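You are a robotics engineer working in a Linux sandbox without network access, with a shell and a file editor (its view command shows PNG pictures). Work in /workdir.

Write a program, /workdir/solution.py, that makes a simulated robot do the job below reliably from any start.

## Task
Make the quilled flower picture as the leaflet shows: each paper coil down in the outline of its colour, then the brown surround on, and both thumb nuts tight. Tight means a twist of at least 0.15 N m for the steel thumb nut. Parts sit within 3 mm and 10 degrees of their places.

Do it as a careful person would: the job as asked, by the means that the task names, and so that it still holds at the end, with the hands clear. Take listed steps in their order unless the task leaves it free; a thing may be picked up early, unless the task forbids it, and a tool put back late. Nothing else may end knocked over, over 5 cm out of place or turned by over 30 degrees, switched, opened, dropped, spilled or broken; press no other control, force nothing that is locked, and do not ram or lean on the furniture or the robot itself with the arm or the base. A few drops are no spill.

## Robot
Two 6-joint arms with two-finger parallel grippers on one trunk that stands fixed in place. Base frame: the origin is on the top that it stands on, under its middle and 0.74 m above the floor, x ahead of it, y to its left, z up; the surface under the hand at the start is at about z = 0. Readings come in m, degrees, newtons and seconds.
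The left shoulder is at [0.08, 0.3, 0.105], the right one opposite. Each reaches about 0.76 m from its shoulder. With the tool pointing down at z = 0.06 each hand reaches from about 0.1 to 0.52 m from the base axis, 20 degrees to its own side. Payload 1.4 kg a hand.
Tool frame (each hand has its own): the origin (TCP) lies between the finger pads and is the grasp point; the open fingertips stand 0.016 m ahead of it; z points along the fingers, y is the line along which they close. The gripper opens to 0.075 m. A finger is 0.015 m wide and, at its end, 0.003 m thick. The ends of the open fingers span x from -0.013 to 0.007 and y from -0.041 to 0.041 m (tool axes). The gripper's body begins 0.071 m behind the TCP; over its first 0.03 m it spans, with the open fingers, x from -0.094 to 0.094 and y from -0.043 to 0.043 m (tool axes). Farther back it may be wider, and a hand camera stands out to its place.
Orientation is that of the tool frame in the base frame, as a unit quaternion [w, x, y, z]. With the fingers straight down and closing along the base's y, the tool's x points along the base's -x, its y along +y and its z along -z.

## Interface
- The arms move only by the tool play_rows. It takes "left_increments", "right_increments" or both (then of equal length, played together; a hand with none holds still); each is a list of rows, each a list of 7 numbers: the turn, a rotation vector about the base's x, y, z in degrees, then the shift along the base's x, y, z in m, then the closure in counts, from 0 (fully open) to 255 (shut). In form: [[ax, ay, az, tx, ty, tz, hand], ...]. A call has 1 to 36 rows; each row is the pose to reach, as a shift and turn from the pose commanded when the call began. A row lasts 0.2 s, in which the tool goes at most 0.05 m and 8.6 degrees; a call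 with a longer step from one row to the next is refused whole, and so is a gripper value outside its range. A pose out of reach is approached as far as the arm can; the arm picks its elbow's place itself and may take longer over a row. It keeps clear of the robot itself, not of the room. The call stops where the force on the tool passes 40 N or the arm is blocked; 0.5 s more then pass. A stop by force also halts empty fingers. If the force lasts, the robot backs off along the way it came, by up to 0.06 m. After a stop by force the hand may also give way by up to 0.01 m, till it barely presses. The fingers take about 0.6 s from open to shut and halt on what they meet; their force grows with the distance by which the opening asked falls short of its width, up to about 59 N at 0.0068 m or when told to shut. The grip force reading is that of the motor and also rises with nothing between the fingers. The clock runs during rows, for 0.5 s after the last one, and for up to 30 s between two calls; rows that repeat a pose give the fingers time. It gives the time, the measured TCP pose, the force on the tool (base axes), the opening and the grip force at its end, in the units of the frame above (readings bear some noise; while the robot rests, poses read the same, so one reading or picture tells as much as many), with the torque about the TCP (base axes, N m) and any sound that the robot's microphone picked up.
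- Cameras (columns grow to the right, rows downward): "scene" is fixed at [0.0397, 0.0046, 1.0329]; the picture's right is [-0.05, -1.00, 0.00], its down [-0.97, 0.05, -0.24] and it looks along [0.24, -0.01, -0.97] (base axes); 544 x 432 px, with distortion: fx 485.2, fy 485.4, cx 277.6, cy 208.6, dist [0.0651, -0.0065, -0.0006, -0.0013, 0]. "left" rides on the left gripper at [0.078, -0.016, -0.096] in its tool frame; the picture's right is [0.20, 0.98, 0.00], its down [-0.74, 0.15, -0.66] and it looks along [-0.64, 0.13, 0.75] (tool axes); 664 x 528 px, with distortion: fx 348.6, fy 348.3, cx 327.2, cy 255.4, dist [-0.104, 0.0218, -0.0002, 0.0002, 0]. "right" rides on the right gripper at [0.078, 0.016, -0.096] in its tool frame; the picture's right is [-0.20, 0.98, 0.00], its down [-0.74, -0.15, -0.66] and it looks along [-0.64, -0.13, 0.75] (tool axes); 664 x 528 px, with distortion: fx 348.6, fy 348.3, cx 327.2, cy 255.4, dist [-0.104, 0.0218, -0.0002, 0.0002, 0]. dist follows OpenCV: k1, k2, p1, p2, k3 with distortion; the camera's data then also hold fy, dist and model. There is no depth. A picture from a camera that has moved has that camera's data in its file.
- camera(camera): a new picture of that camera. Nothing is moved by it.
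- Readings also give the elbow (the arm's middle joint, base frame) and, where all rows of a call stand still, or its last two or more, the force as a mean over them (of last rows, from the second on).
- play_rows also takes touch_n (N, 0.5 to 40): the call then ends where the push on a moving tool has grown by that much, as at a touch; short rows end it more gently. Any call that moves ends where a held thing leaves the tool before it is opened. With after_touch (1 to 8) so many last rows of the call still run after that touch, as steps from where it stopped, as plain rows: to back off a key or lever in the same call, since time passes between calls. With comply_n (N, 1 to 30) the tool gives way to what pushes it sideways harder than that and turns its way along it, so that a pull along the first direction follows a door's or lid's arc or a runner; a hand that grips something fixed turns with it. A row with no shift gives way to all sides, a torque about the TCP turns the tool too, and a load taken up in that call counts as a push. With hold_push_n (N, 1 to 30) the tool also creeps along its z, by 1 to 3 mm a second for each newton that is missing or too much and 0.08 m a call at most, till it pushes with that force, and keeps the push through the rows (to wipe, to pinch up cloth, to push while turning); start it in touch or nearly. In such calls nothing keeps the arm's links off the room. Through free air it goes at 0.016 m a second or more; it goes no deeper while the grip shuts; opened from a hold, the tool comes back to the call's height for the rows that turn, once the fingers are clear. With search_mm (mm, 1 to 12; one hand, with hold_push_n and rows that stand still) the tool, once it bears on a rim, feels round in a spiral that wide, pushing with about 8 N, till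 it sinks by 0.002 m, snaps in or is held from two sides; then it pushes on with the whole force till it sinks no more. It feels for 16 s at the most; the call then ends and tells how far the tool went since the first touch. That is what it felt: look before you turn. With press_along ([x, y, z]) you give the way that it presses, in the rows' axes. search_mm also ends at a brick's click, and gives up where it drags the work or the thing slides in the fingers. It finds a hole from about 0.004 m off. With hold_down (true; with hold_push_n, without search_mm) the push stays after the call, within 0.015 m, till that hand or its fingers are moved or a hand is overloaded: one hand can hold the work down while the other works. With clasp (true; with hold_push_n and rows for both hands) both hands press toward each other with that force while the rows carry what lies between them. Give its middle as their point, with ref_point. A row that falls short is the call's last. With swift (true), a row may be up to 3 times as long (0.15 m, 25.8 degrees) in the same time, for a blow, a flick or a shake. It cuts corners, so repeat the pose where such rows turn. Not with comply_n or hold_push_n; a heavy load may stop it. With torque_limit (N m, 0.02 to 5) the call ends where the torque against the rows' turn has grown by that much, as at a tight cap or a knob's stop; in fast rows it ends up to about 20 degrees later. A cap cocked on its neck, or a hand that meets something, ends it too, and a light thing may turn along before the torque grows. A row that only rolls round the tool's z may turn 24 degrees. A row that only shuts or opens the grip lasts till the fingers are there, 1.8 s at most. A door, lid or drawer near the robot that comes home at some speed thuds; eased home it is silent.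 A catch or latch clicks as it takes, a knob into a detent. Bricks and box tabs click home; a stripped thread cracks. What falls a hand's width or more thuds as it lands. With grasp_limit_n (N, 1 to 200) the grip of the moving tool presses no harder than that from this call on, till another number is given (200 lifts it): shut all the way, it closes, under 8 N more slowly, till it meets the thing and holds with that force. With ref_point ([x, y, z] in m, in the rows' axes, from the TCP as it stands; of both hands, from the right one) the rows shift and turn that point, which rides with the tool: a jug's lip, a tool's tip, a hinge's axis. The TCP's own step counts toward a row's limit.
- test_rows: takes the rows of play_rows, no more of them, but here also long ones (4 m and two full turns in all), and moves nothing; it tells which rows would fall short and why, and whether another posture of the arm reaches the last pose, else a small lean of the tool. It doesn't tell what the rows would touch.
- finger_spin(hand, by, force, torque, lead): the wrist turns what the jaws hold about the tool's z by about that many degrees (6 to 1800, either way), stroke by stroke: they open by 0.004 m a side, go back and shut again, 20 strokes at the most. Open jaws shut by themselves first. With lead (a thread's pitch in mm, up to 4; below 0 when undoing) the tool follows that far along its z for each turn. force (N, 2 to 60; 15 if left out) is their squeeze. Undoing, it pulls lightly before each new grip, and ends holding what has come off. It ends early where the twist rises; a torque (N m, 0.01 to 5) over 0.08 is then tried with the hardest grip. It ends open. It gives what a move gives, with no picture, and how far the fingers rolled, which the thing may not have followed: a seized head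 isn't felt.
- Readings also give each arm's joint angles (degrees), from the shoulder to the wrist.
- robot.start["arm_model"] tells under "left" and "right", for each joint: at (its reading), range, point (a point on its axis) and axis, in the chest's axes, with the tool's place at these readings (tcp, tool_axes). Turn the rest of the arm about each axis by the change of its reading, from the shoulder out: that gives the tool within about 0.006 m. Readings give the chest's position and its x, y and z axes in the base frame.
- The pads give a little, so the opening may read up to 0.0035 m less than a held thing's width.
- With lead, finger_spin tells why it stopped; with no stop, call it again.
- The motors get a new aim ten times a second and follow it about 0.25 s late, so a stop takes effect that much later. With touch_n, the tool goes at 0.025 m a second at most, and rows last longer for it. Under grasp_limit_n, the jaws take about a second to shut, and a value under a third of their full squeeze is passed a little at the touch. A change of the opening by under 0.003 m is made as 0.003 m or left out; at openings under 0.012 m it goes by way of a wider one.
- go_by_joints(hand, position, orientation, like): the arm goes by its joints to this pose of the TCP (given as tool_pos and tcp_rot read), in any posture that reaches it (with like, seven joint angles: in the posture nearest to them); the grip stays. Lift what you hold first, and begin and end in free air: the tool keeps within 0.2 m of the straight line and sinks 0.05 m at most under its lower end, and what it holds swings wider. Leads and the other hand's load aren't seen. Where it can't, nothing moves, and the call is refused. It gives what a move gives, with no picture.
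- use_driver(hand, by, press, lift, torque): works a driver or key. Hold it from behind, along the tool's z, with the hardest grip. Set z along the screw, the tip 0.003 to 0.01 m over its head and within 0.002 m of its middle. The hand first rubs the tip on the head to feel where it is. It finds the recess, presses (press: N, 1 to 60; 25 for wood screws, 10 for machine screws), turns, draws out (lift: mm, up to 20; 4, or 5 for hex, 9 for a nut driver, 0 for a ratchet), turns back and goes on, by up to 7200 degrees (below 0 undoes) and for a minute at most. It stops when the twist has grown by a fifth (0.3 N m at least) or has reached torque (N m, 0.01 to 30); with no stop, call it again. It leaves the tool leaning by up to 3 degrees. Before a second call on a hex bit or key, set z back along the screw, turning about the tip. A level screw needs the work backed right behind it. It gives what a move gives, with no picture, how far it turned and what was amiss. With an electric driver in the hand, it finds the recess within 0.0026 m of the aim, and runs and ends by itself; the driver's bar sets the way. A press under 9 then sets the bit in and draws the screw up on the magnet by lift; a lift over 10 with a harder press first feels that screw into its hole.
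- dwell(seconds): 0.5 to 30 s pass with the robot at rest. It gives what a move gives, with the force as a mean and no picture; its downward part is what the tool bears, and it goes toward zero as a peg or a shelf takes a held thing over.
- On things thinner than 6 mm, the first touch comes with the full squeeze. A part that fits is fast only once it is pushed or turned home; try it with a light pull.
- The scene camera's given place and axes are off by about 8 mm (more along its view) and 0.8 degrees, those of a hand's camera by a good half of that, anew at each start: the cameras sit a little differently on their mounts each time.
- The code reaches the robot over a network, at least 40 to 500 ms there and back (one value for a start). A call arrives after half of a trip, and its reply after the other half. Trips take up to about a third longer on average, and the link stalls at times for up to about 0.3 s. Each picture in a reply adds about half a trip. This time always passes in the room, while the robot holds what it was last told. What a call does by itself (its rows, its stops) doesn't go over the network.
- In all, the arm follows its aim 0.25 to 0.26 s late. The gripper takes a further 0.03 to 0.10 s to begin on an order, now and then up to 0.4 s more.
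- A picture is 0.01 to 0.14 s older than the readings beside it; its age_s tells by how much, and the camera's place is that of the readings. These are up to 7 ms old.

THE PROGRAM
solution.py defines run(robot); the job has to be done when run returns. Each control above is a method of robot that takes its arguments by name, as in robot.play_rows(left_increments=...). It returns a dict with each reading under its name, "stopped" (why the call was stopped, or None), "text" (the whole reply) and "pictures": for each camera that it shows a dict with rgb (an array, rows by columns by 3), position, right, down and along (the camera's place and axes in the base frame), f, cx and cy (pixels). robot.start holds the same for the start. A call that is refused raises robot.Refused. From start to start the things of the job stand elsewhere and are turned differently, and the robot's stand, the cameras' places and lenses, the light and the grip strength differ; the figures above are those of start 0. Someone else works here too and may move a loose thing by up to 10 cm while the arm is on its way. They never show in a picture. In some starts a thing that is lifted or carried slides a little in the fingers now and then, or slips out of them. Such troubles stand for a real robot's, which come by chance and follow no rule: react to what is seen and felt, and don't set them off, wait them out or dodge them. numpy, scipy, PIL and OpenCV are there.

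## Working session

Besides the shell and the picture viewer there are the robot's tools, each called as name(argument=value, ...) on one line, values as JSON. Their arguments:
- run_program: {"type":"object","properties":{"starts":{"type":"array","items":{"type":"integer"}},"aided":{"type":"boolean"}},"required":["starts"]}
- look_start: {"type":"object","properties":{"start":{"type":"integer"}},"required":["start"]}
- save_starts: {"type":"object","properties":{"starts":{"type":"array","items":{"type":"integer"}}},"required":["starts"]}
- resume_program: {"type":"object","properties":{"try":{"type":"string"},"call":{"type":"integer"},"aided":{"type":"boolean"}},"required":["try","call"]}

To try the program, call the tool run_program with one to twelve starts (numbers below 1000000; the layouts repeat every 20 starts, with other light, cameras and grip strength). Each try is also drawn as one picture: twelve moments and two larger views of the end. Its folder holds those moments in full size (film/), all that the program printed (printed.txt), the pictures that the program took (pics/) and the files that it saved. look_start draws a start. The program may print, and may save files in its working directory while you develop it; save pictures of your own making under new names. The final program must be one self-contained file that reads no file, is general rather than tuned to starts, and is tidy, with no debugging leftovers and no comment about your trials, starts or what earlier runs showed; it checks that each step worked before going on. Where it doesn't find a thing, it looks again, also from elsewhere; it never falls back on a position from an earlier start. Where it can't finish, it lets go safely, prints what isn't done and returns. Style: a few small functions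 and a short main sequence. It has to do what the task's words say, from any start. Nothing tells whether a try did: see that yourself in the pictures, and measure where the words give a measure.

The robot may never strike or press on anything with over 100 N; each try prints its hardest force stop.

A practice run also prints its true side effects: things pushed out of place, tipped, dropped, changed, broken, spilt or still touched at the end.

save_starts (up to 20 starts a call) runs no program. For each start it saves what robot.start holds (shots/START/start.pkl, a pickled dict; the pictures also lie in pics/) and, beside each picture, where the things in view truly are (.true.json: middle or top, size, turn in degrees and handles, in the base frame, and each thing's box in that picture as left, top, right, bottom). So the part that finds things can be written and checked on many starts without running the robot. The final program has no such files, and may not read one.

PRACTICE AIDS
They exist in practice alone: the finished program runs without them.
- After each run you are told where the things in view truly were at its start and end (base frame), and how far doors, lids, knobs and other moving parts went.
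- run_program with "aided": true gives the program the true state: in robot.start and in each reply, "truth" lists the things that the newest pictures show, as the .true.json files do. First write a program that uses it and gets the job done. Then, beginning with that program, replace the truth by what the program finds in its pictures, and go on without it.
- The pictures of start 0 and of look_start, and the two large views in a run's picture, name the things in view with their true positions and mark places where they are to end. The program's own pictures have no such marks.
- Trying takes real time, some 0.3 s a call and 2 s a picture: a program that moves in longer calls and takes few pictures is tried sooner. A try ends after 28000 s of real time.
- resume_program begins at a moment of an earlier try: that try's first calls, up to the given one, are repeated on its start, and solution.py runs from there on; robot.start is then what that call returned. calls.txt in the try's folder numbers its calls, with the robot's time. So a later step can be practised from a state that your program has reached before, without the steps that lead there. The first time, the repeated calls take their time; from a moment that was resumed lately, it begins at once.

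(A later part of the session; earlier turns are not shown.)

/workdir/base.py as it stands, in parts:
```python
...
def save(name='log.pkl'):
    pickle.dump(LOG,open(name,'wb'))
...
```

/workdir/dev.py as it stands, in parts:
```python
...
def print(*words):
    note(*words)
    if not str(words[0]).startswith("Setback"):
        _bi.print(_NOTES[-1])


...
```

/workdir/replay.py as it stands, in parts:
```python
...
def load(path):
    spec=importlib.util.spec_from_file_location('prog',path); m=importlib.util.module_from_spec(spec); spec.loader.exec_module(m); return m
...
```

```bash
cd /workdir && wc -l src/*.py && cat src/a_geometry.py src/b_vision.py
```

```text
  274 src/a_geometry.py
  211 src/b_vision.py
  288 src/c_arm.py
  198 src/d_things.py
  314 src/e_bench.py
  161 src/f_plan.py
  398 src/g_acts.py
 1844 total
"""Makes the quilled flower picture: ten coils, the surround, two thumb nuts.

Lengths are in mm and angles in degrees. Poses are 4x4 matrices, often stacks of them. The world
frame lies on the table under the middle of the picture panel, with x away from the robot and z up.
The arms read their own place poorly, so every hand picture is matched to the board's grid and the
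flower's outlines, and a Kalman filter learns from that where each hand truly is.

The main sequence is make_picture, at the end. Each step looks at its result, and a step that has
not worked is done again from what is seen then.
"""
from collections import Counter, namedtuple
from functools import cached_property

import cv2
import numpy as np
from numpy.linalg import inv, norm
from scipy.spatial.transform import Rotation

X, Y, Z = AXES = np.eye(3)
COMPASS = np.column_stack([f(np.arange(20) * np.pi / 10) for f in (np.cos, np.sin)])


# ---------------------------------------------------------------- poses

def pose(place=(0, 0, 0), turn=(0, 0, 0)):
    """Poses from places and rotation vectors."""
    place, turn = np.broadcast_arrays(np.asarray(place, float), np.asarray(turn, float))
    T = np.zeros(place.shape[:-1] + (4, 4))
    T[..., :3, :3] = Rotation.from_rotvec(np.radians(turn.reshape(-1, 3))).as_matrix().reshape(place.shape + (3,))
    T[..., :3, 3] = place
    T[..., 3, 3] = 1
    return T


def about(axis, angle):
    return pose(turn=np.multiply.outer(angle, axis))


def frame(place, x, y, z):
    T = pose(place)
    T[:3, :3] = Rotation.from_matrix(np.column_stack([x, y, z])).as_matrix()
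    return T


def nudge(T, twist):
    """T shifted by twist[:3] and turned about its own origin by twist[3:], both in world axes."""
    twist = np.asarray(twist, float)
    moved = pose(turn=twist[..., 3:]) @ T
    moved[..., :3, 3] = T[..., :3, 3] + twist[..., :3]
    return moved


def gap(T, U):
    """The twist that takes T to U."""
    R = U[..., :3, :3] @ np.swapaxes(T[..., :3, :3], -1, -2)
    turn = Rotation.from_matrix(R.reshape(-1, 3, 3)).as_rotvec(degrees=True)
    return np.concatenate([U[..., :3, 3] - T[..., :3, 3], turn.reshape(R.shape[:-1])], -1)


def carried(T, points):
    return points @ np.swapaxes(T[..., :3, :3], -1, -2) + T[..., None, :3, 3]


def raised(T, height):
    return pose(np.multiply.outer(height, Z)) @ T


def near(T, U, shift, turn):
    twist = gap(T, U)
    return (norm(twist[..., :3], axis=-1) < shift) & (norm(twist[..., 3:], axis=-1) < turn)


def apart(T, U):
    """The level distance between two poses."""
    return norm((T - U)[:2, 3])


def unit(v):
    return v / (norm(v, axis=-1, keepdims=True) + 1e-12)


def slant(T, direction=Z):
    """The angle between the z axis of T and a direction."""
    return np.degrees(np.arccos(np.clip(T[..., :3, 2] @ direction, -1, 1)))


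def off_level(T):
    """By how much a thing is off lying flat, either way up."""
    return 90 - abs(slant(T) - 90)


def yaw_of(T):
    return np.degrees(np.arctan2(T[1, 0], T[0, 0]))


def lattice(*axes):
    return np.stack(np.meshgrid(*axes, indexing="ij"), -1).reshape(-1, len(axes)).astype(float)


def rectangle(x0, x1, y0, y1):
    return np.array([(x0, y0), (x1, y0), (x1, y1), (x0, y1)], float)


def at_height(points, z):
    return np.column_stack([points, np.full(len(points), float(z))])


def closed(polygon):
    return np.vstack([polygon, polygon[:1]])


# ---------------------------------------------------------------- the things of the job

STEP, BRIGHT_LINE, DARK_LINE = (-1, 0, 1), (-.5, 1, -.5), (.5, -1, .5)
HARDEST = 200


def edge(curve, kind, spacing, side=None, flank=0.1):
    """Marks along a curve: a point, one a little ahead, one to the (brighter) side, and the kind."""
    curve = np.asarray(curve, float)
    run = np.r_[0, np.cumsum(norm(np.diff(curve, axis=0), axis=1))]
    count = max(1, round(run[-1] / spacing))
    stops = (np.arange(count) + .5) * run[-1] / count
    here, ahead = (np.column_stack([np.interp(stops + d, run, c) for c in curve.T]) for d in (0, .2))
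    across = unit(np.cross(Z, ahead - here)) if side is None else np.asarray(side)
    return np.stack([here, ahead, here + flank * across, np.tile(kind, (count, 1))], 1)


def dark_disc(centre, radius, z, spacing=.5):
    return edge(closed(at_height(centre + radius * COMPASS[::-1], z)), STEP, spacing)


class Shape:
    """A prism along z whose outline may be pointed at its -x and +x ends; a coil unless said otherwise."""
    handle = np.zeros(3)    # the point that comes between the jaws
    force = 8               # the grip, in N
    floor = 9.5             # how far over its underside the fingertips stay
    depth = 7               # how far it sinks into its place
    slack = 3.2             # how far it may stay off its aim without having caught on something
    clear = .55             # the score with which its face counts as seen

    def __init__(self, length, width, height, points=(.5, .5), turns=0, phase=0, inset=.47, tilts=(-10, 0, 10, 20)):
        """turns, phase and inset describe its spiral; tilts are the hand's leans for setting it into its place."""
        self.length, self.width, self.height, self.points = length, width, height, points
        self.turns, self.phase, self.inset, self.tilts = turns, phase, inset, tilts
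        self.round = length == width
        self.belly = length / 2 * (points[0] - points[1]) / sum(points)
        self.twists = np.arange(0, 360, 30 if self.round else 180 if points[0] == points[1] else 360)
        ring = self.outline(np.arange(24) * np.pi / 12)
        self.corners = np.vstack([at_height(ring, -height / 2), at_height(ring, height / 2)])
        self.parts = [self.corners]
        self.feet = self.corners[:24]

    def outline(self, t, inset=0.0):
        a, b = self.points
        bulge = ((1 + np.cos(t)) * (a + b) / (2 * a)) ** a * ((1 - np.cos(t)) * (a + b) / (2 * b)) ** b
        return np.column_stack([(self.length / 2 - inset) * np.cos(t),
                                (self.width / 2 - inset) * np.sign(np.sin(t)) * bulge])

    def rim(self, offset):
        """The 14-sided wall that stands round a coil on the panel."""
        corners = self.outline(np.arange(14) * np.pi / 7)
        normals = unit(np.roll(corners, -1, 0) - corners)[:, ::-1] * (1, -1)
        mitres = unit(normals + np.roll(normals, 1, 0))
        return corners + offset * mitres / (mitres * normals).sum(1, keepdims=True)

    def face(self, side):
        """Marks along the spiral of the upper (1) or lower (-1) face."""
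        t = np.linspace(.6, self.turns - .4, 400)
        spiral = self.outline(self.phase + 2 * np.pi * t, self.inset) * (.06 + .94 * t / self.turns)[:, None]
        return edge(at_height(spiral, side * self.height / 2), BRIGHT_LINE, self.width / 20, flank=.9)


class Nut(Shape):
    force, floor, depth, clear = HARDEST, 4, 6, .62

    def __init__(self, diameter, height):
        super().__init__(diameter, diameter, height)
        self.feet = at_height(3 * COMPASS, -height / 2)

    def face(self, side):
        """Marks round the hole and round the face, for a picture of edge strength."""
        z = side * self.height / 2
        return np.vstack([edge(at_height(closed(radius * COMPASS), z), BRIGHT_LINE, spacing, flank=1)
                          for radius, spacing in ((3.2, .6), (12, 1.2))])


BOARD_TOP, BATTEN_TOP, PANEL_TOP, RIM_TOP, SURROUND_TOP, STUD_TOP = 16, 24, 28, 35, 40, 52
BOARD, PANEL = rectangle(-120, 210, -400, 400), rectangle(-105, 105, -115, 115)
WINDOW = rectangle(-89, 89, -91, 91)
STUDS = np.array([(0, 103.), (0, -103.)])


class Surround:
    """The brown frame; it is held by a side bar, across the first of its two holes."""
    feet = at_height(STUDS, -6)
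    handle, force, width, round, slack, clear = at_height(STUDS, 0)[0], HARDEST, 24, False, 3.8, .5
    parts = [np.vstack([at_height(rectangle(*bar), z) for z in (-6, 6)]) for bar in
             ((-105, -89, -115, 115), (89, 105, -115, 115), (-105, 105, -115, -91), (-105, 105, 91, 115))]
    corners = at_height(np.vstack([lattice((-97, 97), np.arange(-108, 109, 6)),
                                   lattice(np.r_[-94:-9:6, 10:95:6], (-103, 103))]), -6)


CENTRE = Shape(24, 24, 17, turns=4)
PETAL = Shape(40, 24, 17, (.835, .477), turns=4, phase=np.pi, inset=.85)
LEAF = Shape(46, 18, 17, (.58, .58), turns=3, inset=.4)
BUD = Shape(18, 18, 17, turns=3, tilts=(0,))
NUT, SURROUND = Nut(24.4, 14), Surround()
SHAPES = dict(yellow=CENTRE, orange=PETAL, red=PETAL, blue=PETAL, purple=PETAL, pink=PETAL,
              green=LEAF, teal=BUD, steel=NUT, brown=SURROUND)


class Place:
    """Where a part belongs on the panel."""

    def __init__(self, colour, x, y, yaw=0.0, out=0.0, foot=PANEL_TOP):
        self.colour, self.shape = colour, SHAPES[colour]
        self.pose = pose((x, y, foot + self.shape.height / 2), yaw * Z) @ pose(out * X)


FLOWER = [Place("yellow", 20, 0, 90),
          Place("orange", 20, 0, -72, 41.5), Place("red", 20, 0, 0, 41.5), Place("blue", 20, 0, 72, 41.5),
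          Place("purple", 20, 0, 144, 41.5), Place("pink", 20, 0, -144, 41.5),
          Place("green", -61.5, -31.06, -70), Place("green", -61.5, 31.06, 70),
          Place("teal", -24.3, -66.1, 90), Place("teal", -24.3, 66.1, 90)]
NUTS = [Place("steel", *stud, foot=STUD_TOP - NUT.depth) for stud in STUDS]
HOME, RACK = pose((0, 0, (PANEL_TOP + SURROUND_TOP) / 2)), pose((0, 265, BATTEN_TOP + 6))
STEMS = [((5, 0), (-85.5, 0)), ((-45, 0), (-28, 55)), ((-45, 0), (-28, -55))]


def rim_of(place, offset, z):
    return at_height(carried(place.pose, at_height(place.shape.rim(offset), 0))[:, :2], z)


GRID = [((x, -385), (x, 385)) for x in range(-105, 196, 50)] + [((-105, y), (195, y)) for y in range(-375, 376, 50)]
GRID_MARKS = np.vstack([edge(at_height(np.array(line) - .4, BOARD_TOP), BRIGHT_LINE, 6.25, flank=.8) for line in GRID])
PANEL_MARKS = np.vstack([edge(closed(at_height(PANEL, PANEL_TOP)), STEP, 5)]
                        + [edge(at_height(np.array(line), PANEL_TOP), DARK_LINE, 4, flank=2) for line in STEMS]
                        + [edge(closed(rim_of(place, 3, RIM_TOP)), STEP, 3.5) for place in FLOWER])


# ---------------------------------------------------------------- the hand

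TIP = 15.7
FINGER = ((0, 2.9), (6, 3.8), (12, 4.8), (20, 6.3), (30, 9), (40, 18), (55, 31), (72, 35))


def finger(side, opening):
    """Points on a finger in the tool frame; FINGER gives its thickness by the height over its tip."""
    return np.array([(x, side * (opening / 2 + y), TIP - h) for h, thick in FINGER for y in (0, thick)
                     for x in np.linspace(-6 - .77 * min(h, 60), 6.1 - .6 * max(y - 9, 0), 3 + h // 12)])


def finger_marks(opening):
    """The finger edges that the hand's camera sees against the background."""
    marks, h = [], np.linspace(1, 30, 8)
    for s in (1, -1):
        y = s * opening / 2
        outer = np.column_stack([6.1 + 0 * h, y + s * (2.84 + .139 * h + .0015 * h * h), TIP - h])
        marks += [edge(outer, STEP, 2, s * Y), edge([(-6.8, y, TIP - 1), (-29.1, y, TIP - 30)], STEP, 2.5, -s * Y),
                  edge([(4.5, y, TIP), (-4.5, y, TIP)], STEP, 1.8, -s * Y),
                  edge([(6.1, y + s * .8, TIP), (6.1, y + s * 2, TIP)], STEP, .4, Z)]
    return np.vstack(marks)


PALM = lattice(np.linspace(-94, 14, 5), np.linspace(-62, 62, 6), (-50, -95))
WRIST = lattice((-80, -44, -8), (-36, 0, 36), (-140, -200))
LENS = lattice((45, 76, 106), (-30, 0, 30), (-88, -126))


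def hand(opening):
    return np.vstack([finger(1, opening), finger(-1, opening), PALM, WRIST, LENS])


# ---------------------------------------------------------------- pictures

HUES = dict(red=(340, 369, .6), pink=(8, 45, .16), purple=(41, 100, .35), blue=(110, 162, .3), teal=(162, 205, .35),
            green=(205, 260, .35), yellow=(260, 303, .68), orange=(300, 340, .66))
BOARD_CHROMA, SURROUND_REDNESS = np.array([.2, -.16]), .27


def sample(image, pixels):
    if not pixels.size:
        return np.zeros(pixels.shape[:-1] + image.shape[2:])
    flat = np.ascontiguousarray(pixels, np.float32).reshape(-1, pixels.shape[-2], 2)
    found = cv2.remap(image, flat, None, cv2.INTER_LINEAR, borderMode=cv2.BORDER_REPLICATE)
    return found.reshape(pixels.shape[:-1] + image.shape[2:])


def disc(diameter):
    return cv2.getStructuringElement(cv2.MORPH_ELLIPSE, (int(diameter) | 1,) * 2)


class View:
    """A picture, its camera's pose, and a mask of what the hand hides in it."""

    def __init__(self, picture, tint=(0, 0)):
        self.rgb = np.asarray(picture["rgb"], np.float32)
        self.log = np.log(self.rgb + 20)
        self.grey = np.log(self.rgb.mean(2) + 10)
        self.pose = frame(1000 * np.array(picture["position"]), picture["right"], picture["down"], picture["along"])
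        self.focal = np.array([picture["f"], picture.get("fy", picture["f"])])
        self.middle = np.array([picture["cx"], picture["cy"]])
        self.distortion = np.array(picture.get("dist", np.zeros(5)), float)
        self.hidden = np.zeros(self.grey.shape, np.uint8)
        soft = np.log(cv2.GaussianBlur(self.rgb, (0, 0), .7) + 8)
        self.tint = np.asarray(tint, np.float32)
        self.chroma = soft[..., ::2] - soft[..., 1:2] - self.tint

    @cached_property
    def redness(self):
        excess = self.rgb[..., 0] + 8 - np.exp(SURROUND_REDNESS + self.tint[0]) * (self.rgb[..., 1] + 8)
        return cv2.GaussianBlur(excess, (0, 0), 1) / 50

    @cached_property
    def edges(self):
        slopes = np.concatenate([cv2.Sobel(self.log, -1, 1, 0), cv2.Sobel(self.log, -1, 0, 1)], -1)
        return np.log(norm(slopes, axis=-1) + .25)

    @cached_property
    def vividness(self):
        """The strength of each pixel's colour, allowing for glare."""
        return (norm(self.chroma, axis=-1) * np.interp(self.grey, (4.5, 5.2), (1, 1.25))).astype(np.float32)

    def project(self, points, camera=None):
        local = carried(inv(self.pose if camera is None else camera), points)
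        flat = np.clip(local[..., :2] / np.maximum(local[..., 2:], 1), -4, 4)
        k1, k2, p1, p2, k3 = self.distortion
        r2 = np.minimum((flat * flat).sum(-1, keepdims=True), 2.5)
        bent = flat * (1 + r2 * (k1 + r2 * (k2 + r2 * k3)) + 2 * (flat * (p2, p1)).sum(-1, keepdims=True))
        return (bent + r2 * (p2, p1)) * self.focal + self.middle

    def rays(self, pixels):
        flat = cv2.undistortPoints(((np.asarray(pixels, float) - self.middle) / self.focal).reshape(-1, 1, 2),
                                   np.eye(3), self.distortion)
        return at_height(flat[:, 0], 1) @ self.pose[:3, :3].T

    def on_level(self, pixels, z):
        rays = self.rays(pixels)
        return self.pose[:3, 3] + rays * ((z - self.pose[2, 3]) / np.minimum(rays[:, 2], -1e-3))[:, None]

    def scale(self, point):
        """Pixels per mm at a point."""
        return self.focal[0] / max((point - self.pose[:3, 3]) @ self.pose[:3, 2], 40)

    def sees(self, points, border=5):
        pixels = self.project(points)
        inside = ((pixels > border) & (pixels < np.array(self.grey.shape[::-1]) - border)).all(-1)
        return inside & (sample(self.hidden, pixels) == 0)

    def cover(self, mask, points, margin):
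        """Paints the convex hull of the points into a mask."""
        hull = cv2.convexHull(np.round(self.project(points)).astype(np.int32))
        cv2.fillConvexPoly(mask, hull, 1)
        cv2.polylines(mask, [hull], True, 1, max(1, int(2 * margin)))

    def coloured(self, colour, enough=1.0):
        """A mask of a colour; HUES gives its range of hue and its least strength."""
        low, high, least = np.minimum(HUES[colour], (np.inf, np.inf, enough))
        hue = cv2.phase(*cv2.split(self.chroma), angleInDegrees=True)
        strong = self.vividness > least + np.interp(self.grey, (3.4, 4.5), (.3, 0))
        return (((hue - low) % 360 < high - low) & strong & (self.hidden == 0)).astype(np.uint8)


def blobs(mask, thinnest):
    """The pixels of each patch of a mask, without specks and lines."""
    mask = cv2.morphologyEx(mask, cv2.MORPH_CLOSE, disc(thinnest))
    count, labels = cv2.connectedComponents(cv2.morphologyEx(mask, cv2.MORPH_OPEN, disc(thinnest)))
    return [np.argwhere(labels == i)[:, ::-1] for i in range(1, count)]


# ---------------------------------------------------------------- fitting models to pictures

def spread(shift, turn):
    return np.diag(np.r_[np.broadcast_to(shift, 3), np.broadcast_to(turn, 3)].astype(float))


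def settle(misses, start, doubt, guess=None, rounds=6, soft=2.0):
    """Robust Gauss-Newton on poses near their starts; doubt is a root of the prior covariance.

    Gives the poses, their steps from the start in units of doubt, those steps' covariance and the cost."""
    step = np.zeros(start.shape[:-2] + (6,)) if guess is None else guess
    probes = np.vstack([np.zeros(6), .01 * np.eye(6)])
    for _ in range(rounds):
        miss = misses(nudge(start[..., None, :, :], (step[..., None, :] + probes) @ np.swapaxes(doubt, -1, -2)))
        slope = (miss[..., 1:, :] - miss[..., :1, :]) / .01
        weighted = slope / (1 + (miss[..., :1, :] / soft) ** 2)
        covariance = inv(weighted @ np.swapaxes(slope, -1, -2) + np.eye(6))
        step = step - (covariance @ (weighted @ miss[..., 0, :, None] + step[..., None]))[..., 0]
    best = nudge(start, (doubt @ step[..., None])[..., 0])
    cost = soft ** 2 * np.log1p((misses(best) / soft) ** 2).sum(-1) + (step ** 2).sum(-1)
    return best, step, covariance, cost


def profiles(image, pixels, kinds, reach):
    """How well each mark matches the picture at a row of offsets across it."""
    normal = unit(pixels[1] - pixels[0])[:, ::-1] * (-1, 1)
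    flank = ((pixels[2] - pixels[0]) * normal).sum(1)
    normal *= np.where(flank < 0, -1, 1)[:, None]
    offsets = np.arange(-2 * round(reach), 2 * round(reach) + 1) / 2
    across = offsets + np.multiply.outer([-1, 0, 1], np.abs(flank) + 1)[..., None]
    values = sample(image, pixels[0][:, None] + across[..., None] * normal[:, None])
    match = (values * kinds.T[..., None]).sum(0)
    return normal, offsets, match, match - np.abs(kinds[:, 1:2] * (values[0] - values[2])) / 2


def best_shift(normal, offsets, strength):
    """The picture shift under which most marks find their like."""
    ticks = np.arange(-offsets[-1], offsets[-1] + .1, max(1, offsets[-1] / 14))
    shifts = lattice(ticks, ticks)
    shifts = shifts[norm(shifts, axis=1) <= offsets[-1]]
    table = cv2.GaussianBlur(np.clip(strength, 0, .4), (0, 1), 1 + offsets[-1] / 6)
    columns = np.round(2 * (shifts @ normal.T + offsets[-1])).astype(int)
    return shifts[table[np.arange(len(normal)), columns].sum(1).argmax()]


Fit = namedtuple("Fit", "pose covariance found score")


def track(image, project, marks, start, doubt, reach, window=3):
    """Fits a pose so that project(pose, points) lays the marks onto the picture's edges and lines."""
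    best, step, rows = start, None, np.arange(len(marks))
    for stage, span in enumerate((reach + window, window, 3, 2)):
        pixels = np.stack([project(best, marks[:, i]) for i in range(3)])
        normal, offsets, match, strength = profiles(image, pixels, marks[:, 3], span)
        expected = normal @ best_shift(normal, offsets, strength) if stage == 0 else np.zeros(len(marks))
        near = np.abs(offsets - expected[:, None]) <= min(window, span)
        peak = np.clip(np.where(near, match, -9).argmax(1), 1, len(offsets) - 2)
        before, top, after = (match[rows, peak + i] for i in (-1, 0, 1))
        offset = offsets[peak] + np.clip((after - before) / (4 * (2 * top - before - after) + 1e-6), -.5, .5)
        found = (strength[rows, peak] > .07) & (top >= np.maximum(before, after))
        weight = found / (.3 * np.sqrt(max(1, found.sum() / 80)) * (2.5, 1.5, 1, 1)[stage])
        aim = pixels[0] + offset[:, None] * normal
        best, step, covariance, _ = settle(lambda T: ((project(T, marks[:, 0]) - aim) * normal).sum(-1) * weight,
                                           start, doubt, step, 3, weight.max() * (2.5, 1, .6, .5)[stage] + 1e-6)
    pixels = np.stack([project(best, marks[:, i]) for i in range(3)])
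    found &= np.abs(((pixels[0] - aim) * normal).sum(-1)) < .8
    match = profiles(image, pixels, marks[:, 3], 0)[2]
    return Fit(best, doubt @ covariance @ doubt.T, found, np.tanh(match / .25).mean())


def track_thing(view, marks, start, doubt, reach, image=None, window=2):
    """Fits the pose of a thing by those of its marks that are in sight."""
    seen = view.sees(carried(start, marks[:, 0]))
    if seen.sum() < 25:
        return Fit(start, doubt @ doubt.T, np.zeros(1, bool), 0.0)
    return track(view.grey if image is None else image, lambda T, points: view.project(carried(T, points)),
                 marks[seen], start, doubt, reach * view.scale(start[:3, 3]), window)


def track_face(view, shape, start, doubt, reach):
    """Fits the face that is in sight; a spiral also matches a turn off, so several reaches are tried."""
    side = np.sign(start[:3, 2] @ (view.pose[:3, 3] - start[:3, 3]))
    image = view.edges if shape is NUT else view.grey
    return best_fit(track_thing(view, shape.face(side), start, doubt, share * reach, image) for share in (0, .4, 1))


def best_fit(fits):
    return max(fits, key=lambda fit: fit.score)


def find_flower(view):
    """The camera's pose in the world from the flower's coloured patches, or None."""
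    patches = []
    for colour in HUES:
        for blob in blobs(view.coloured(colour, .45), 4 * view.scale(np.zeros(3)) + 1):
            spot = view.on_level(blob.mean(0), RIM_TOP)[0]
            if 60 < len(blob) / view.scale(spot) ** 2 < 1100:
                patches += [(spot[:2] - place.pose[:2, 3], place.pose[:3, 3] - 5 * Z, blob.mean(0))
                            for place in FLOWER if place.colour == colour]
    if not patches:
        return None
    origins, places, pixels = map(np.array, zip(*patches))
    agree = max(norm(origins[:, None] - origins, axis=2) < 20, key=sum)
    if agree.sum() < 6:
        return None
    start = pose(-np.r_[np.median(origins[agree], 0), 0]) @ view.pose
    noise = view.scale(np.r_[origins[agree][0], PANEL_TOP])

    def misses(T):
        return (view.project(places[agree], T) - pixels[agree]).reshape(T.shape[:-2] + (-1,)) / noise

    return settle(misses, start, spread(25, 4))[0]
```

```bash
cd /workdir && cat src/e_bench.py
```

```text
# ---------------------------------------------------------------- the bench

LEAFLET_FOOT, LEAFLET_WIDTH, LEAFLET_SLOPE = 230, 420, 2.0
WORK_AREA = np.array([(-380, -540), (330, 340)])
SEARCH_SPOTS = [(0, 0)] + [(x, y) for y in (-130, -280, -420, 130, 300) for x in (-110, 40, 170)]
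COUNTS = Counter([place.colour for place in FLOWER + NUTS] + ["brown"])


def first_sight(robot):
    """The readings, a scene picture and the camera's true pose; draws the hands back if they hide the flower."""
    reply = robot.dwell(seconds=.5)
    for _ in range(4):
        view = View(robot.camera(camera="scene")["pictures"]["scene"])
        camera = find_flower(view)
        if camera is not None:
            return reply, view, camera
        back = [[0, 0, 0, -.02 * row, 0, 0, 0] for row in (1, 2, 3, 3)]
        reply = robot.play_rows(left_increments=back, right_increments=back)
    raise Setback("the flower is not in sight")


class Bench:
    """All that is known of the room: the arms, the loose things and what is already in its place."""

    def __init__(self, robot, tried):
        self.robot, self.things, self.placed, self.tried = robot, [], {}, tried
        self.panel, self.tint = pose(), np.zeros(2)
        reply, view, self.camera = first_sight(robot)
        base = self.camera @ inv(view.pose)
        self.base = about(Z, yaw_of(base)) @ pose(-np.r_[inv(base)[:2, 3], 0])
        self.arms = [Arm(robot, side, self.base) for side in ("left", "right")]
        for arm in self.arms:
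            arm.take_readings(reply)
        self.map_fixtures(-450, 450)

    def map_fixtures(self, leaflet_right, leaflet_left):
        self.fixed = ground = Ground()
        ground.add(BOARD, BOARD_TOP)
        ground.add(PANEL, PANEL_TOP)
        for part in rectangle(-114, 114, -20, 20), rectangle(-20, 20, -124, 124):
            ground.add(part, 25)
        for place in FLOWER:
            ground.add(rim_of(place, 3, 0), RIM_TOP)
        for stud in STUDS:
            ground.add(stud + 3.5 * COMPASS, STUD_TOP)
        for y in RACK[1, 3] + np.array([-75, 75]):
            ground.add(rectangle(-105, 105, y - 6, y + 6), BATTEN_TOP)
        for x in range(0, 134, 4):
            ground.add(rectangle(LEAFLET_FOOT + x, 440, leaflet_right, leaflet_left), 8 + LEAFLET_SLOPE * x)
        ground.add(self.base[:2, 3] + 60 * COMPASS, 400)
        for arm in self.arms:
            ground.add(arm.root[:2, 3] + 48 * COMPASS, 400)
            ground.add(carried(arm.root, at_height(rectangle(-44, 44, -110, 110), 0)), 60)
        ground.add(rectangle(-600, 600, -950, -620), 600)
        ground.add(rectangle(440, 600, -950, 950), 600)
        ground.add(rectangle(-200, 600, 450, 950), 105)

    def ground(self, without=None, margin=0):
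        ground = Ground()
        ground.map[:] = self.fixed.map
        for place in FLOWER if margin else []:
            ground.add(rim_of(place, 3, 0), RIM_TOP + margin, margin)
        for thing in self.things + list(self.placed.values()):
            for part in [] if thing is without else thing.shape.parts:
                part = carried(thing.pose, part)
                ground.add(part, part[:, 2].max(), margin and margin + 2 * thing.rough)
        return ground

    def park(self, arm):
        """Folds an arm out to its side, as far as there is room."""
        if not arm.parked:
            tools = arm.root @ about(Z, arm.outward * np.arange(75, -1, -15)) @ pose((180, 0, 50)) @ DOWN
            ground = self.ground()
            free = ground.clearance(tools, hand(FULL_OPENING)) > 0
            arm.travel(tools[free.argmax() if free.any() else -1], ground)
            arm.parked = True

    def take(self, arm=None):
        """Parks all arms but this one."""
        for other in self.arms:
            if other is not arm:
                self.park(other)
        return arm

    @property
    def landmarks(self):
        marks = PANEL_MARKS.copy()
        marks[:, :3] = carried(self.panel, marks[:, :3])
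        return np.vstack([GRID_MARKS, marks])

    def look(self, arm):
        """A picture that updates the hand's pose and that of the panel, which has some play in its holder."""
        view, ground = arm.picture(), self.ground()
        arm.locate_camera(view, self.landmarks, ground)
        fit = track_thing(view, in_sight(PANEL_MARKS, view, ground, 220), self.panel,
                          spread((.5, .5, 0), (0, 0, .3)), 2, view.log[..., 2], 3)
        if fit.found.sum() > 50 and fit.found.mean() > .6:
            self.panel = fit.pose
        return view

    def scene(self):
        view = View(self.robot.camera(camera="scene")["pictures"]["scene"], self.tint)
        view.pose = self.camera
        for arm in self.arms:
            joints = np.array(links(arm.root, arm.joints))[:, :3, 3]
            for i, radius in (2, 55), (3, 55), (4, 95):
                view.cover(view.hidden, joints[i:i + 2], radius * view.scale(joints[i]))
            view.cover(view.hidden, carried(arm.tool, hand(FULL_OPENING)), 3)
        return view

    def match_board(self, view, reach):
        """Fits the scene camera's pose to the board's landmarks."""
        return track(view.log[..., 2], lambda T, points: view.project(points, T),
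                     in_sight(self.landmarks, view, self.ground(), 2000), view.pose, spread(15, 1.5), reach)

    def check_board(self, view):
        """Makes sure that the flower or at least the board's grid shows where it was measured."""
        camera = find_flower(view)
        if camera is not None and norm(view.on_level(view.project(HOME[None, :3, 3], camera), HOME[2, 3])[0, :2]) > 12:
            fit = self.match_board(view, 1)
            note("  board", fit.found.mean(), fit.score)
            if fit.found.mean() < .3:
                raise Lost("the board has moved")

    def board_tint(self, view):
        """A camera's colour cast, from the bare board in its picture."""
        points = at_height(lattice(np.arange(-80, 200, 12.5), np.arange(-387, 150, 12.5)), BOARD_TOP)
        points = points[view.sees(points) & ~self.ground().hides(points, view.pose[:3, 3])]
        return np.median(sample(view.chroma, view.project(points)), 0) - BOARD_CHROMA if len(points) > 20 else 0

    def measure_room(self):
        """Fixes the scene camera's pose and colour cast, and finds where the leaflet stands."""
        self.take()
        view = self.scene()
        self.camera = view.pose = self.match_board(view, 6).pose
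        self.tint = self.tint + self.board_tint(view)
        view, ys = self.scene(), np.arange(-500, 500, 2.)
        sheet = np.array([[(LEAFLET_FOOT + 6 + z / LEAFLET_SLOPE, y, z) for y in ys] for z in range(0, 90, 3)])
        pixels = view.project(sheet)
        white = (norm(sample(view.chroma, pixels), axis=-1) < .15) & (sample(view.grey, pixels) > 4.8)
        middle = ys[np.convolve(np.minimum(white.mean(0), .15), np.ones(LEAFLET_WIDTH // 2), "same").argmax()]
        self.map_fixtures(middle - LEAFLET_WIDTH / 2 - 12, middle + LEAFLET_WIDTH / 2 + 12)
        self.survey(view, SHAPES)

    def go_see(self, spot, distance, yaw=0.0, arms=None, opening=FULL_OPENING):
        """Points a hand at a spot, turned by about yaw from straight out; gives the arm that does it."""
        choices, ground, options = lattice(yaw + np.arange(-90, 91, 15), np.arange(0, 46, 5)), self.ground(), []
        for arm in arms or self.arms:
            out = spot - arm.root[:3, 3]
            tools = (pose(spot, np.degrees(np.arctan2(out[1], out[0])) * Z) @ about(Y, -choices[:, 1])
                     @ about(Z, choices[:, 0]) @ DOWN @ pose((-10, 0, -distance)))
            costs = effort(arm, tools, ground, FULL_OPENING) + np.abs(choices - (yaw, 0)) @ (.2, .6) + 8 * arm.parked
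            options.append((costs.min(), arm, tools[costs.argmin()]))
        cost, arm, tool = min(options, key=lambda option: option[0])
        if cost == np.inf:
            raise Setback("that spot can't be looked at")
        self.take(arm).travel(tool, ground, opening)
        return arm

    def calibrate(self, arm):
        """Looks at the flower from several sides until the hand knows its fingers and its place."""
        fingers = places = 0
        for yaw, distance, opening in ((0, 150, 75), (60, 130, 45), (-60, 110, 30), (30, 170, 60), (-30, 120, 50)):
            self.go_see(np.array([-10, 0, PANEL_TOP]), distance, yaw, [arm], opening)
            view = arm.picture()
            fingers += arm.measure_mount(view)
            camera = None if places else find_flower(view)
            if places or camera is not None:
                start = None if places else camera @ inv(arm.mount)
                located = arm.locate_camera(view, self.landmarks, self.ground(), start)
                arm.tint = arm.tint + located * self.board_tint(view)
                places += located
            if fingers >= 2 and places >= 3:
                break
        return fingers > 0 and places > 0

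    # ---- loose things

    def occupied(self, view, place):
        """Whether a close picture shows a coil that hides part of its outline's rim."""
        rim = view.project(carried(self.panel, rim_of(place, 2.2, RIM_TOP)))
        hidden = sample(view.coloured(place.colour), rim).mean()
        return view.scale(place.pose[:3, 3]) > 1.4 and view.sees(place.pose[None, :3, 3], 30).all() and hidden > .1

    def painted(self, view, colour):
        """A mask of the panel's own patches of a colour, and of coils that are in place."""
        mask = np.zeros_like(view.hidden)
        for place in FLOWER:
            if place.colour == colour and not self.occupied(view, place):
                view.cover(mask, np.vstack([rim_of(place, 1.5, z) for z in (PANEL_TOP, RIM_TOP)]), 1)
        for thing in self.placed.values():
            view.cover(mask, thing.corners, 2)
        for stem in STEMS if colour == "green" else []:
            view.cover(mask, at_height(np.array(stem), PANEL_TOP), 1 + 2 * view.scale(np.zeros(3)))
        return mask

    def in_work_area(self, spot):
        inside = (WORK_AREA[0] < spot[:2]).all() and (spot[:2] < WORK_AREA[1]).all()
        return inside and spot[2] < (62 if spot[0] < LEAFLET_FOOT else 15)

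    def coil_blobs(self, view, colour, scale):
        """Blobs of a colour that may be a loose coil, with their places, and a mask of what can't be told."""
        unknown = self.painted(view, colour) | view.hidden
        found = []
        for blob in blobs(view.coloured(colour) & ~unknown, 1 + 3.5 * scale):
            spot = self.fixed.hit(view, blob.mean(0), 10)
            size = len(blob) / view.scale(spot) ** 2 / (SHAPES[colour].length * SHAPES[colour].width)
            vivid = np.percentile(sample(view.vividness, blob), 85) > 1.3 * HUES[colour][2]
            if self.in_work_area(spot) and .25 < size < 4 and vivid:
                found.append((blob, spot))
        unknown[[0, -1]] = unknown[:, [0, -1]] = 1
        return found, unknown

    def loose(self, colour):
        return [thing for thing in self.things if thing.colour == colour]

    def wanted(self, colour):
        """How many parts of a colour are not yet in their places."""
        return COUNTS[colour] - sum(place.colour == colour for place in self.placed)

    def sightings(self, view, colour):
        """Poses of the loose things of a colour that a picture shows, the clearest first."""
        if colour == "brown":
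            return [T for T in [find_surround(view)] if T is not None]
        if colour == "steel":
            frames = [HOME] + [thing.pose for thing in self.loose("brown")]
            holes = carried(np.array(frames), SURROUND.feet).reshape(-1, 3)
            spots = nut_faces(view, self.fixed, np.r_[WORK_AREA.mean(0), 30], np.ptp(WORK_AREA, axis=0) / 2)
            return [pose(spot) for spot in spots
                    if self.in_work_area(spot) and norm((holes - spot)[:, :2], axis=1).min() > 9]
        found, unknown = self.coil_blobs(view, colour, view.scale(view.on_level(view.middle, 25)[0]))
        fits = [fit_coil(view, SHAPES[colour], blob, unknown, self.fixed) for blob, _ in found]
        return [T for _, T in sorted(fits, key=lambda fit: fit[0])]

    def survey(self, view, colours):
        """Adds what a picture newly shows; things that are out of sight are kept."""
        for colour in colours:
            count, known = self.wanted(colour), self.loose(colour)
            seen = [next((thing for thing in known if apart(thing.pose, T) < 14), Thing(colour, T))
                    for T in (self.sightings(view, colour) if count else [])]
            others = [thing for thing in self.things if thing not in known]
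            self.things = others + list(dict.fromkeys(seen + known))[:count]

    def fit_near(self, view, thing):
        """The pose of a thing that lies about where it was, or None."""
        was, ground = thing.pose, self.ground(thing)
        if thing.shape is SURROUND:
            return fit_surround(view, ground, was)
        if thing.shape is NUT:
            return fit_nut(view, ground, was)
        for place in FLOWER:
            if place.colour == thing.colour and apart(place.pose, was) < 12:
                T = fit_place(view, thing.shape, self.panel @ place.pose)[0]
                if T is not None:
                    return T
        found, unknown = self.coil_blobs(view, thing.colour, view.scale(was[:3, 3]))
        close = [blob for blob, spot in found if apart(pose(spot), was) < 30]
        if not close:
            return None
        T = fit_coil(view, thing.shape, max(close, key=len), unknown, ground, was[:3, 2])[1]
        corners = carried(T, thing.shape.corners)
        sunk = min(ground.height(corners).min(), PANEL_TOP) - corners[:, 2].min()
        return along_ray(T, view.pose, sunk if sunk > 1.5 else 0)

    def observe(self, arm, thing):
        """Takes a close look at a thing; it is forgotten if it isn't about where it was."""
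        T = self.fit_near(self.look(arm), thing)
        if T is None:
            self.things.remove(thing)
            raise Setback(f"the {thing.colour} part is not where it was")
        thing.pose, thing.rough = T, False

    def find(self, colour, home):
        """The loose thing of a colour nearest to home; looks again with the arms away, and with the hands."""
        if len(self.loose(colour)) < self.wanted(colour):
            self.take()
        view = self.scene()
        self.check_board(view)
        self.survey(view, [other for other in SHAPES if other != "brown" or colour == "brown"])
        for spot in at_height(np.array(SEARCH_SPOTS), BOARD_TOP):
            if not self.loose(colour):
                self.survey(self.look(self.go_see(spot, 170)), [colour])
        if not self.loose(colour):
            raise Setback(f"no {colour} part is in sight")
        return min(self.loose(colour), key=lambda thing: apart(thing.pose, home))

    def inspect(self, place):
        """Looks what is in a place and tells whether it sits as it should.

        A coil takes two views that agree, as one that is up on its rim can look right from one side."""
        found, missing = None, 1 if place.shape is NUT else 2
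        for yaw in 0, 70, -70:
            view = self.look(self.go_see(place.pose[:3, 3], 55, yaw))
            T, good = fit_place(view, place.shape, self.panel @ place.pose)
            note("inspect", place.colour, good, None if T is None else gap(self.panel @ place.pose, T)[:3], None if T is None else slant(T))
            if T is None and found is None and place.shape is not NUT and self.occupied(view, place):
                T = raised(place.pose, place.shape.depth)
            if T is not None and not (good and found is not None):
                found = T
            missing -= good
            if not missing:
                break
        sits = not missing
        self.placed.pop(place, None)
        if found is not None:
            same = [thing for thing in self.loose(place.colour) if apart(thing.pose, found) <= 16]
            self.things = [thing for thing in self.things if thing not in same]
            if sits:
                self.placed[place] = Thing(place.colour, self.panel @ place.pose, rough=False)
            else:
                self.things.insert(0, Thing(place.colour, found))
        return sits
```

```bash
cd /workdir && python -c "
from PIL import Image
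ims=[Image.open(f'runs/030_start307/pics/{n}_scene.png').convert('RGB') for n in ('000','002','008','026')]
W=Image.new('RGB',(544*2,432*2))
for i,m in enumerate(ims): W.paste(m,((i%2)*544,(i//2)*432))
W.save('v/a.png')"
```

```text
(no output)
```

View /workdir/v/a.png

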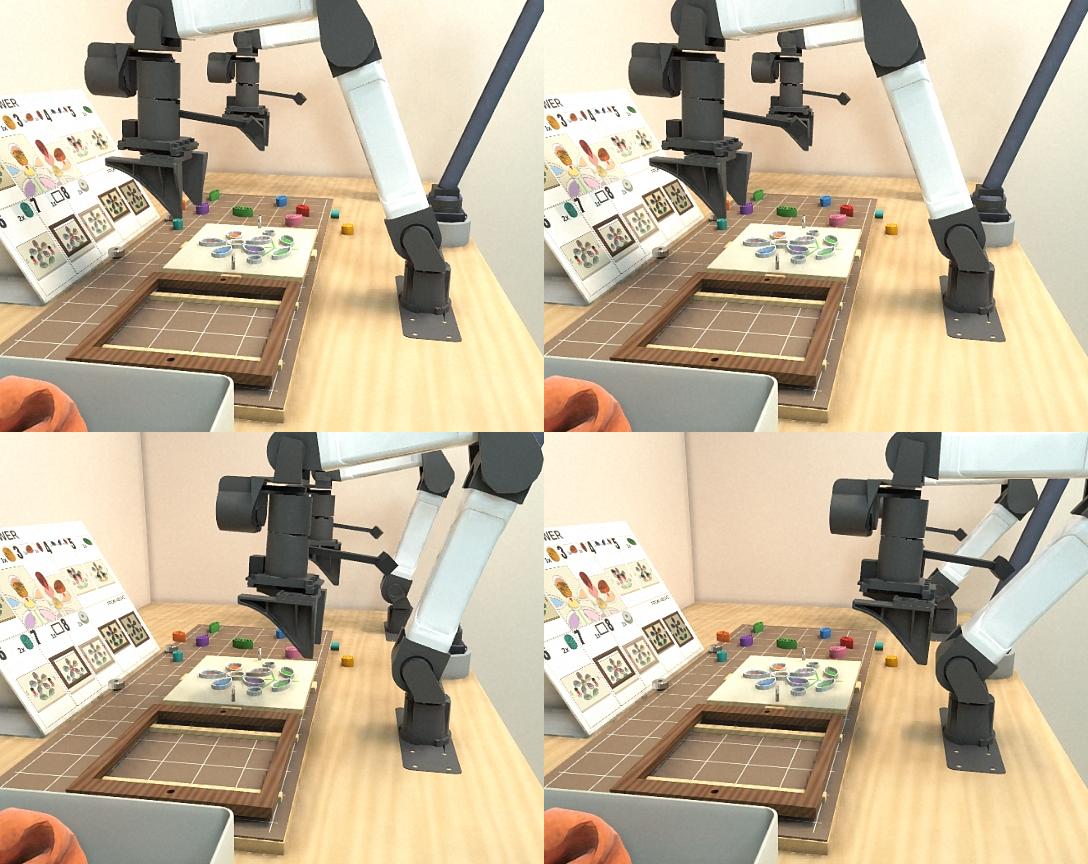

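```bash
cd /workdir && cat > t100.py <<'E'
import glob, json, numpy as np, re
seen={}
for f in sorted(glob.glob('runs/*/pics/000_scene.json')+glob.glob('shots/*/pics/000_scene.json')):
    m=re.search(r'(?:start|shots/)(\d+)/',f)
    n=int(m.group(1)); d=json.load(open(f))
    seen[n]=d
for n in sorted(seen):
    d=seen[n]
    print(n, np.round(d['position'],2), np.round(d['along'],2), round(d['f']), d.get('width'), d.get('size'))
E
python t100.py; cat runs/030_start307/pics/000_scene.json
```

```text
0 [0.04 0.   1.03] [ 0.24 -0.01 -0.97] 485 None None
1 [-0.02  0.06  1.44] [ 0.2   0.02 -0.98] 587 None None
2 [-0.04 -0.03  1.06] [ 0.27  0.07 -0.96] 484 None None
3 [0.08 0.16 1.08] [ 0.24 -0.21 -0.95] 554 None None
4 [-0.03  0.14  1.09] [ 0.33 -0.16 -0.93] 587 None None
5 [0.12 0.1  1.09] [ 0.21 -0.14 -0.97] 568 None None
6 [0.06 0.16 1.05] [ 0.26 -0.14 -0.96] 480 None None
7 [-0.04 -0.1   1.39] [ 0.26  0.15 -0.96] 587 None None
8 [0.05 0.1  1.07] [ 0.29 -0.1  -0.95] 565 None None
9 [-0.18  0.14  1.4 ] [ 0.31 -0.04 -0.95] 587 None None
10 [0.07 0.11 1.09] [ 0.25 -0.12 -0.96] 515 None None
11 [0.14 0.06 1.08] [ 0.15 -0.03 -0.99] 444 None None
12 [-0.1   0.12  1.02] [ 0.46 -0.09 -0.88] 587 None None
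13 [0.13 0.24 1.11] [ 0.14 -0.15 -0.98] 509 None None
14 [-0.04 -0.06  1.02] [ 0.32  0.15 -0.94] 459 None None
15 [-0.01  0.18  1.04] [ 0.32 -0.07 -0.95] 520 None None
16 [-0.02  0.15  1.06] [ 0.35 -0.16 -0.92] 539 None None
17 [0.14 0.31 1.06] [ 0.11 -0.26 -0.96] 486 None None
18 [0.11 0.   1.08] [ 0.15 -0.02 -0.99] 454 None None
19 [0.09 0.22 1.06] [ 0.22 -0.37 -0.9 ] 537 None None
100 [-0.04 -0.08  0.99] [ 0.35  0.09 -0.93] 458 None None
101 [ 0.   -0.11  1.06] [ 0.28  0.07 -0.96] 471 None None
102 [0.07 0.1  1.09] [ 0.19 -0.04 -0.98] 549 None None
103 [0.06 0.15 1.08] [ 0.26 -0.19 -0.95] 529 None None
104 [0.05 0.19 1.1 ] [ 0.26 -0.26 -0.93] 584 None None
105 [0.09 0.   1.09] [ 0.17 -0.02 -0.99] 495 None None
106 [0.01 0.14 1.04] [ 0.28 -0.12 -0.95] 499 None None
107 [0.13 0.01 1.08] [ 0.17  0.08 -0.98] 516 None None
108 [-0.02  0.1   1.05] [ 0.34 -0.03 -0.94] 539 None None
109 [-0.03  0.    1.08] [ 0.26  0.05 -0.96] 485 None None
110 [0.05 0.18 1.08] [ 0.28 -0.24 -0.93] 570 None None
111 [0.07 0.08 1.08] [ 0.2  -0.06 -0.98] 473 None None
112 [-0.07  0.14  1.03] [ 0.43 -0.11 -0.89] 587 None None
113 [ 0.12 -0.17  1.08] [ 0.13  0.25 -0.96] 524 None None
114 [-0.07  0.03  1.03] [ 0.34  0.06 -0.94] 482 None None
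115 [0.11 0.09 1.08] [ 0.16 -0.   -0.99] 486 None None
116 [0.13 0.31 1.06] [ 0.1  -0.27 -0.96] 458 None None
117 [-0.02  0.04  1.06] [ 0.31 -0.03 -0.95] 561 None None
118 [-0.05 -0.09  1.02] [ 0.32  0.14 -0.94] 445 None None
119 [0.1  0.25 1.06] [ 0.2  -0.38 -0.9 ] 536 None None
200 [ 0.04 -0.02  1.03] [ 0.24  0.01 -0.97] 470 None None
201 [0.12 0.08 1.11] [ 0.12  0.01 -0.99] 457 None None
203 [0.11 0.08 1.1 ] [ 0.19 -0.07 -0.98] 476 None None
204 [-0.08  0.19  1.06] [ 0.38 -0.2  -0.91] 587 None None
205 [ 0.07 -0.01  1.08] [ 0.18 -0.02 -0.98] 493 None None
206 [-0.22 -0.5   0.77] [ 0.58  0.47 -0.66] 568 None None
208 [0.07 0.08 1.07] [ 0.26 -0.08 -0.96] 552 None None
212 [0.04 0.17 1.06] [ 0.26 -0.23 -0.94] 572 None None
213 [0.11 0.16 1.12] [ 0.15 -0.04 -0.99] 478 None None
222 [-0.05  0.13  1.06] [ 0.31 -0.06 -0.95] 574 None None
235 [0.13 0.13 1.08] [ 0.15 -0.02 -0.99] 499 None None
239 [0.06 0.27 1.04] [ 0.25 -0.41 -0.88] 538 None None
240 [-0.02 -0.05  1.01] [ 0.32  0.06 -0.95] 462 None None
241 [0.13 0.1  1.12] [ 0.13 -0.01 -0.99] 471 None None
242 [0.08 0.03 1.09] [ 0.14  0.02 -0.99] 480 None None
244 [-0.04  0.04  1.09] [ 0.31 -0.04 -0.95] 539 None None
246 [0.1  0.14 1.07] [ 0.22 -0.11 -0.97] 456 None None
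247 [ 0.11 -0.11  1.05] [ 0.23  0.16 -0.96] 587 None None
249 [-0.13  0.21  1.04] [ 0.37 -0.12 -0.92] 526 None None
250 [0.06 0.2  1.08] [ 0.28 -0.26 -0.92] 555 None None
251 [-0.04 -0.1   1.03] [ 0.3   0.11 -0.95] 444 None None
254 [ 0.13 -0.15  1.05] [ 0.2   0.19 -0.96] 458 None None
257 [0.08 0.15 1.08] [ 0.25 -0.22 -0.94] 587 None None
258 [ 0.13 -0.18  1.04] [ 0.17  0.25 -0.95] 492 None None
260 [ 0.01 -0.03  1.02] [ 0.29  0.04 -0.96] 461 None None
261 [0.05 0.19 1.1 ] [ 0.28 -0.12 -0.95] 545 None None
263 [ 0.09 -0.01  1.1 ] [ 0.17 -0.02 -0.98] 462 None None
264 [-0.09  0.07  1.07] [ 0.44 -0.1  -0.89] 587 None None
265 [ 0.13 -0.01  1.09] [ 0.13 -0.02 -0.99] 487 None None
266 [0.15 0.13 1.08] [ 0.14 -0.11 -0.98] 504 None None
268 [-0.08  0.02  1.02] [ 0.37  0.05 -0.93] 534 None None
272 [0.06 0.14 1.07] [ 0.23 -0.2  -0.95] 577 None None
273 [-0.04 -0.12  1.05] [ 0.33  0.18 -0.93] 491 None None
275 [-0.03 -0.08  1.02] [ 0.32  0.14 -0.94] 465 None None
276 [0.04 0.06 1.09] [ 0.24 -0.05 -0.97] 474 None None
279 [0.12 0.01 1.1 ] [ 0.18 -0.03 -0.98] 466 None None
300 [ 0.09 -0.07  1.04] [ 0.21  0.07 -0.97] 427 None None
302 [-0.01  0.28  1.05] [ 0.24 -0.24 -0.94] 485 None None
303 [0.01 0.19 1.06] [ 0.31 -0.23 -0.92] 549 None None
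307 [0.15 1.02 0.32] [ 0.15 -0.95 -0.27] 538 None None
309 [-0.11 -0.04  1.04] [ 0.4   0.12 -0.91] 578 None None
310 [0.12 0.11 1.1 ] [ 0.21 -0.14 -0.97] 540 None None
311 [-0.05 -0.03  1.04] [ 0.31  0.04 -0.95] 447 None None
312 [0.02 0.14 1.06] [ 0.27 -0.18 -0.95] 550 None None
314 [0.15 0.16 1.09] [ 0.18 -0.05 -0.98] 492 None None
317 [0.12 0.15 1.09] [ 0.21 -0.21 -0.95] 585 None None
318 [ 0.01 -0.11  1.04] [ 0.28  0.08 -0.96] 438 None None
319 [0.13 0.21 1.08] [ 0.13 -0.26 -0.96] 538 None None
{"position": [0.1523, 1.0201, 0.3229], "right": [-0.9876, -0.1573, 0.0], "down": [-0.0425, 0.2666, -0.9629], "along": [0.1515, -0.9509, -0.27], "f": 537.6, "cx": 277.6, "cy": 208.6, "fy": 537.8, "dist": [0.0651, -0.0065, -0.0006, -0.0013, 0], "model": "radial", "age_s": 0.097}
```

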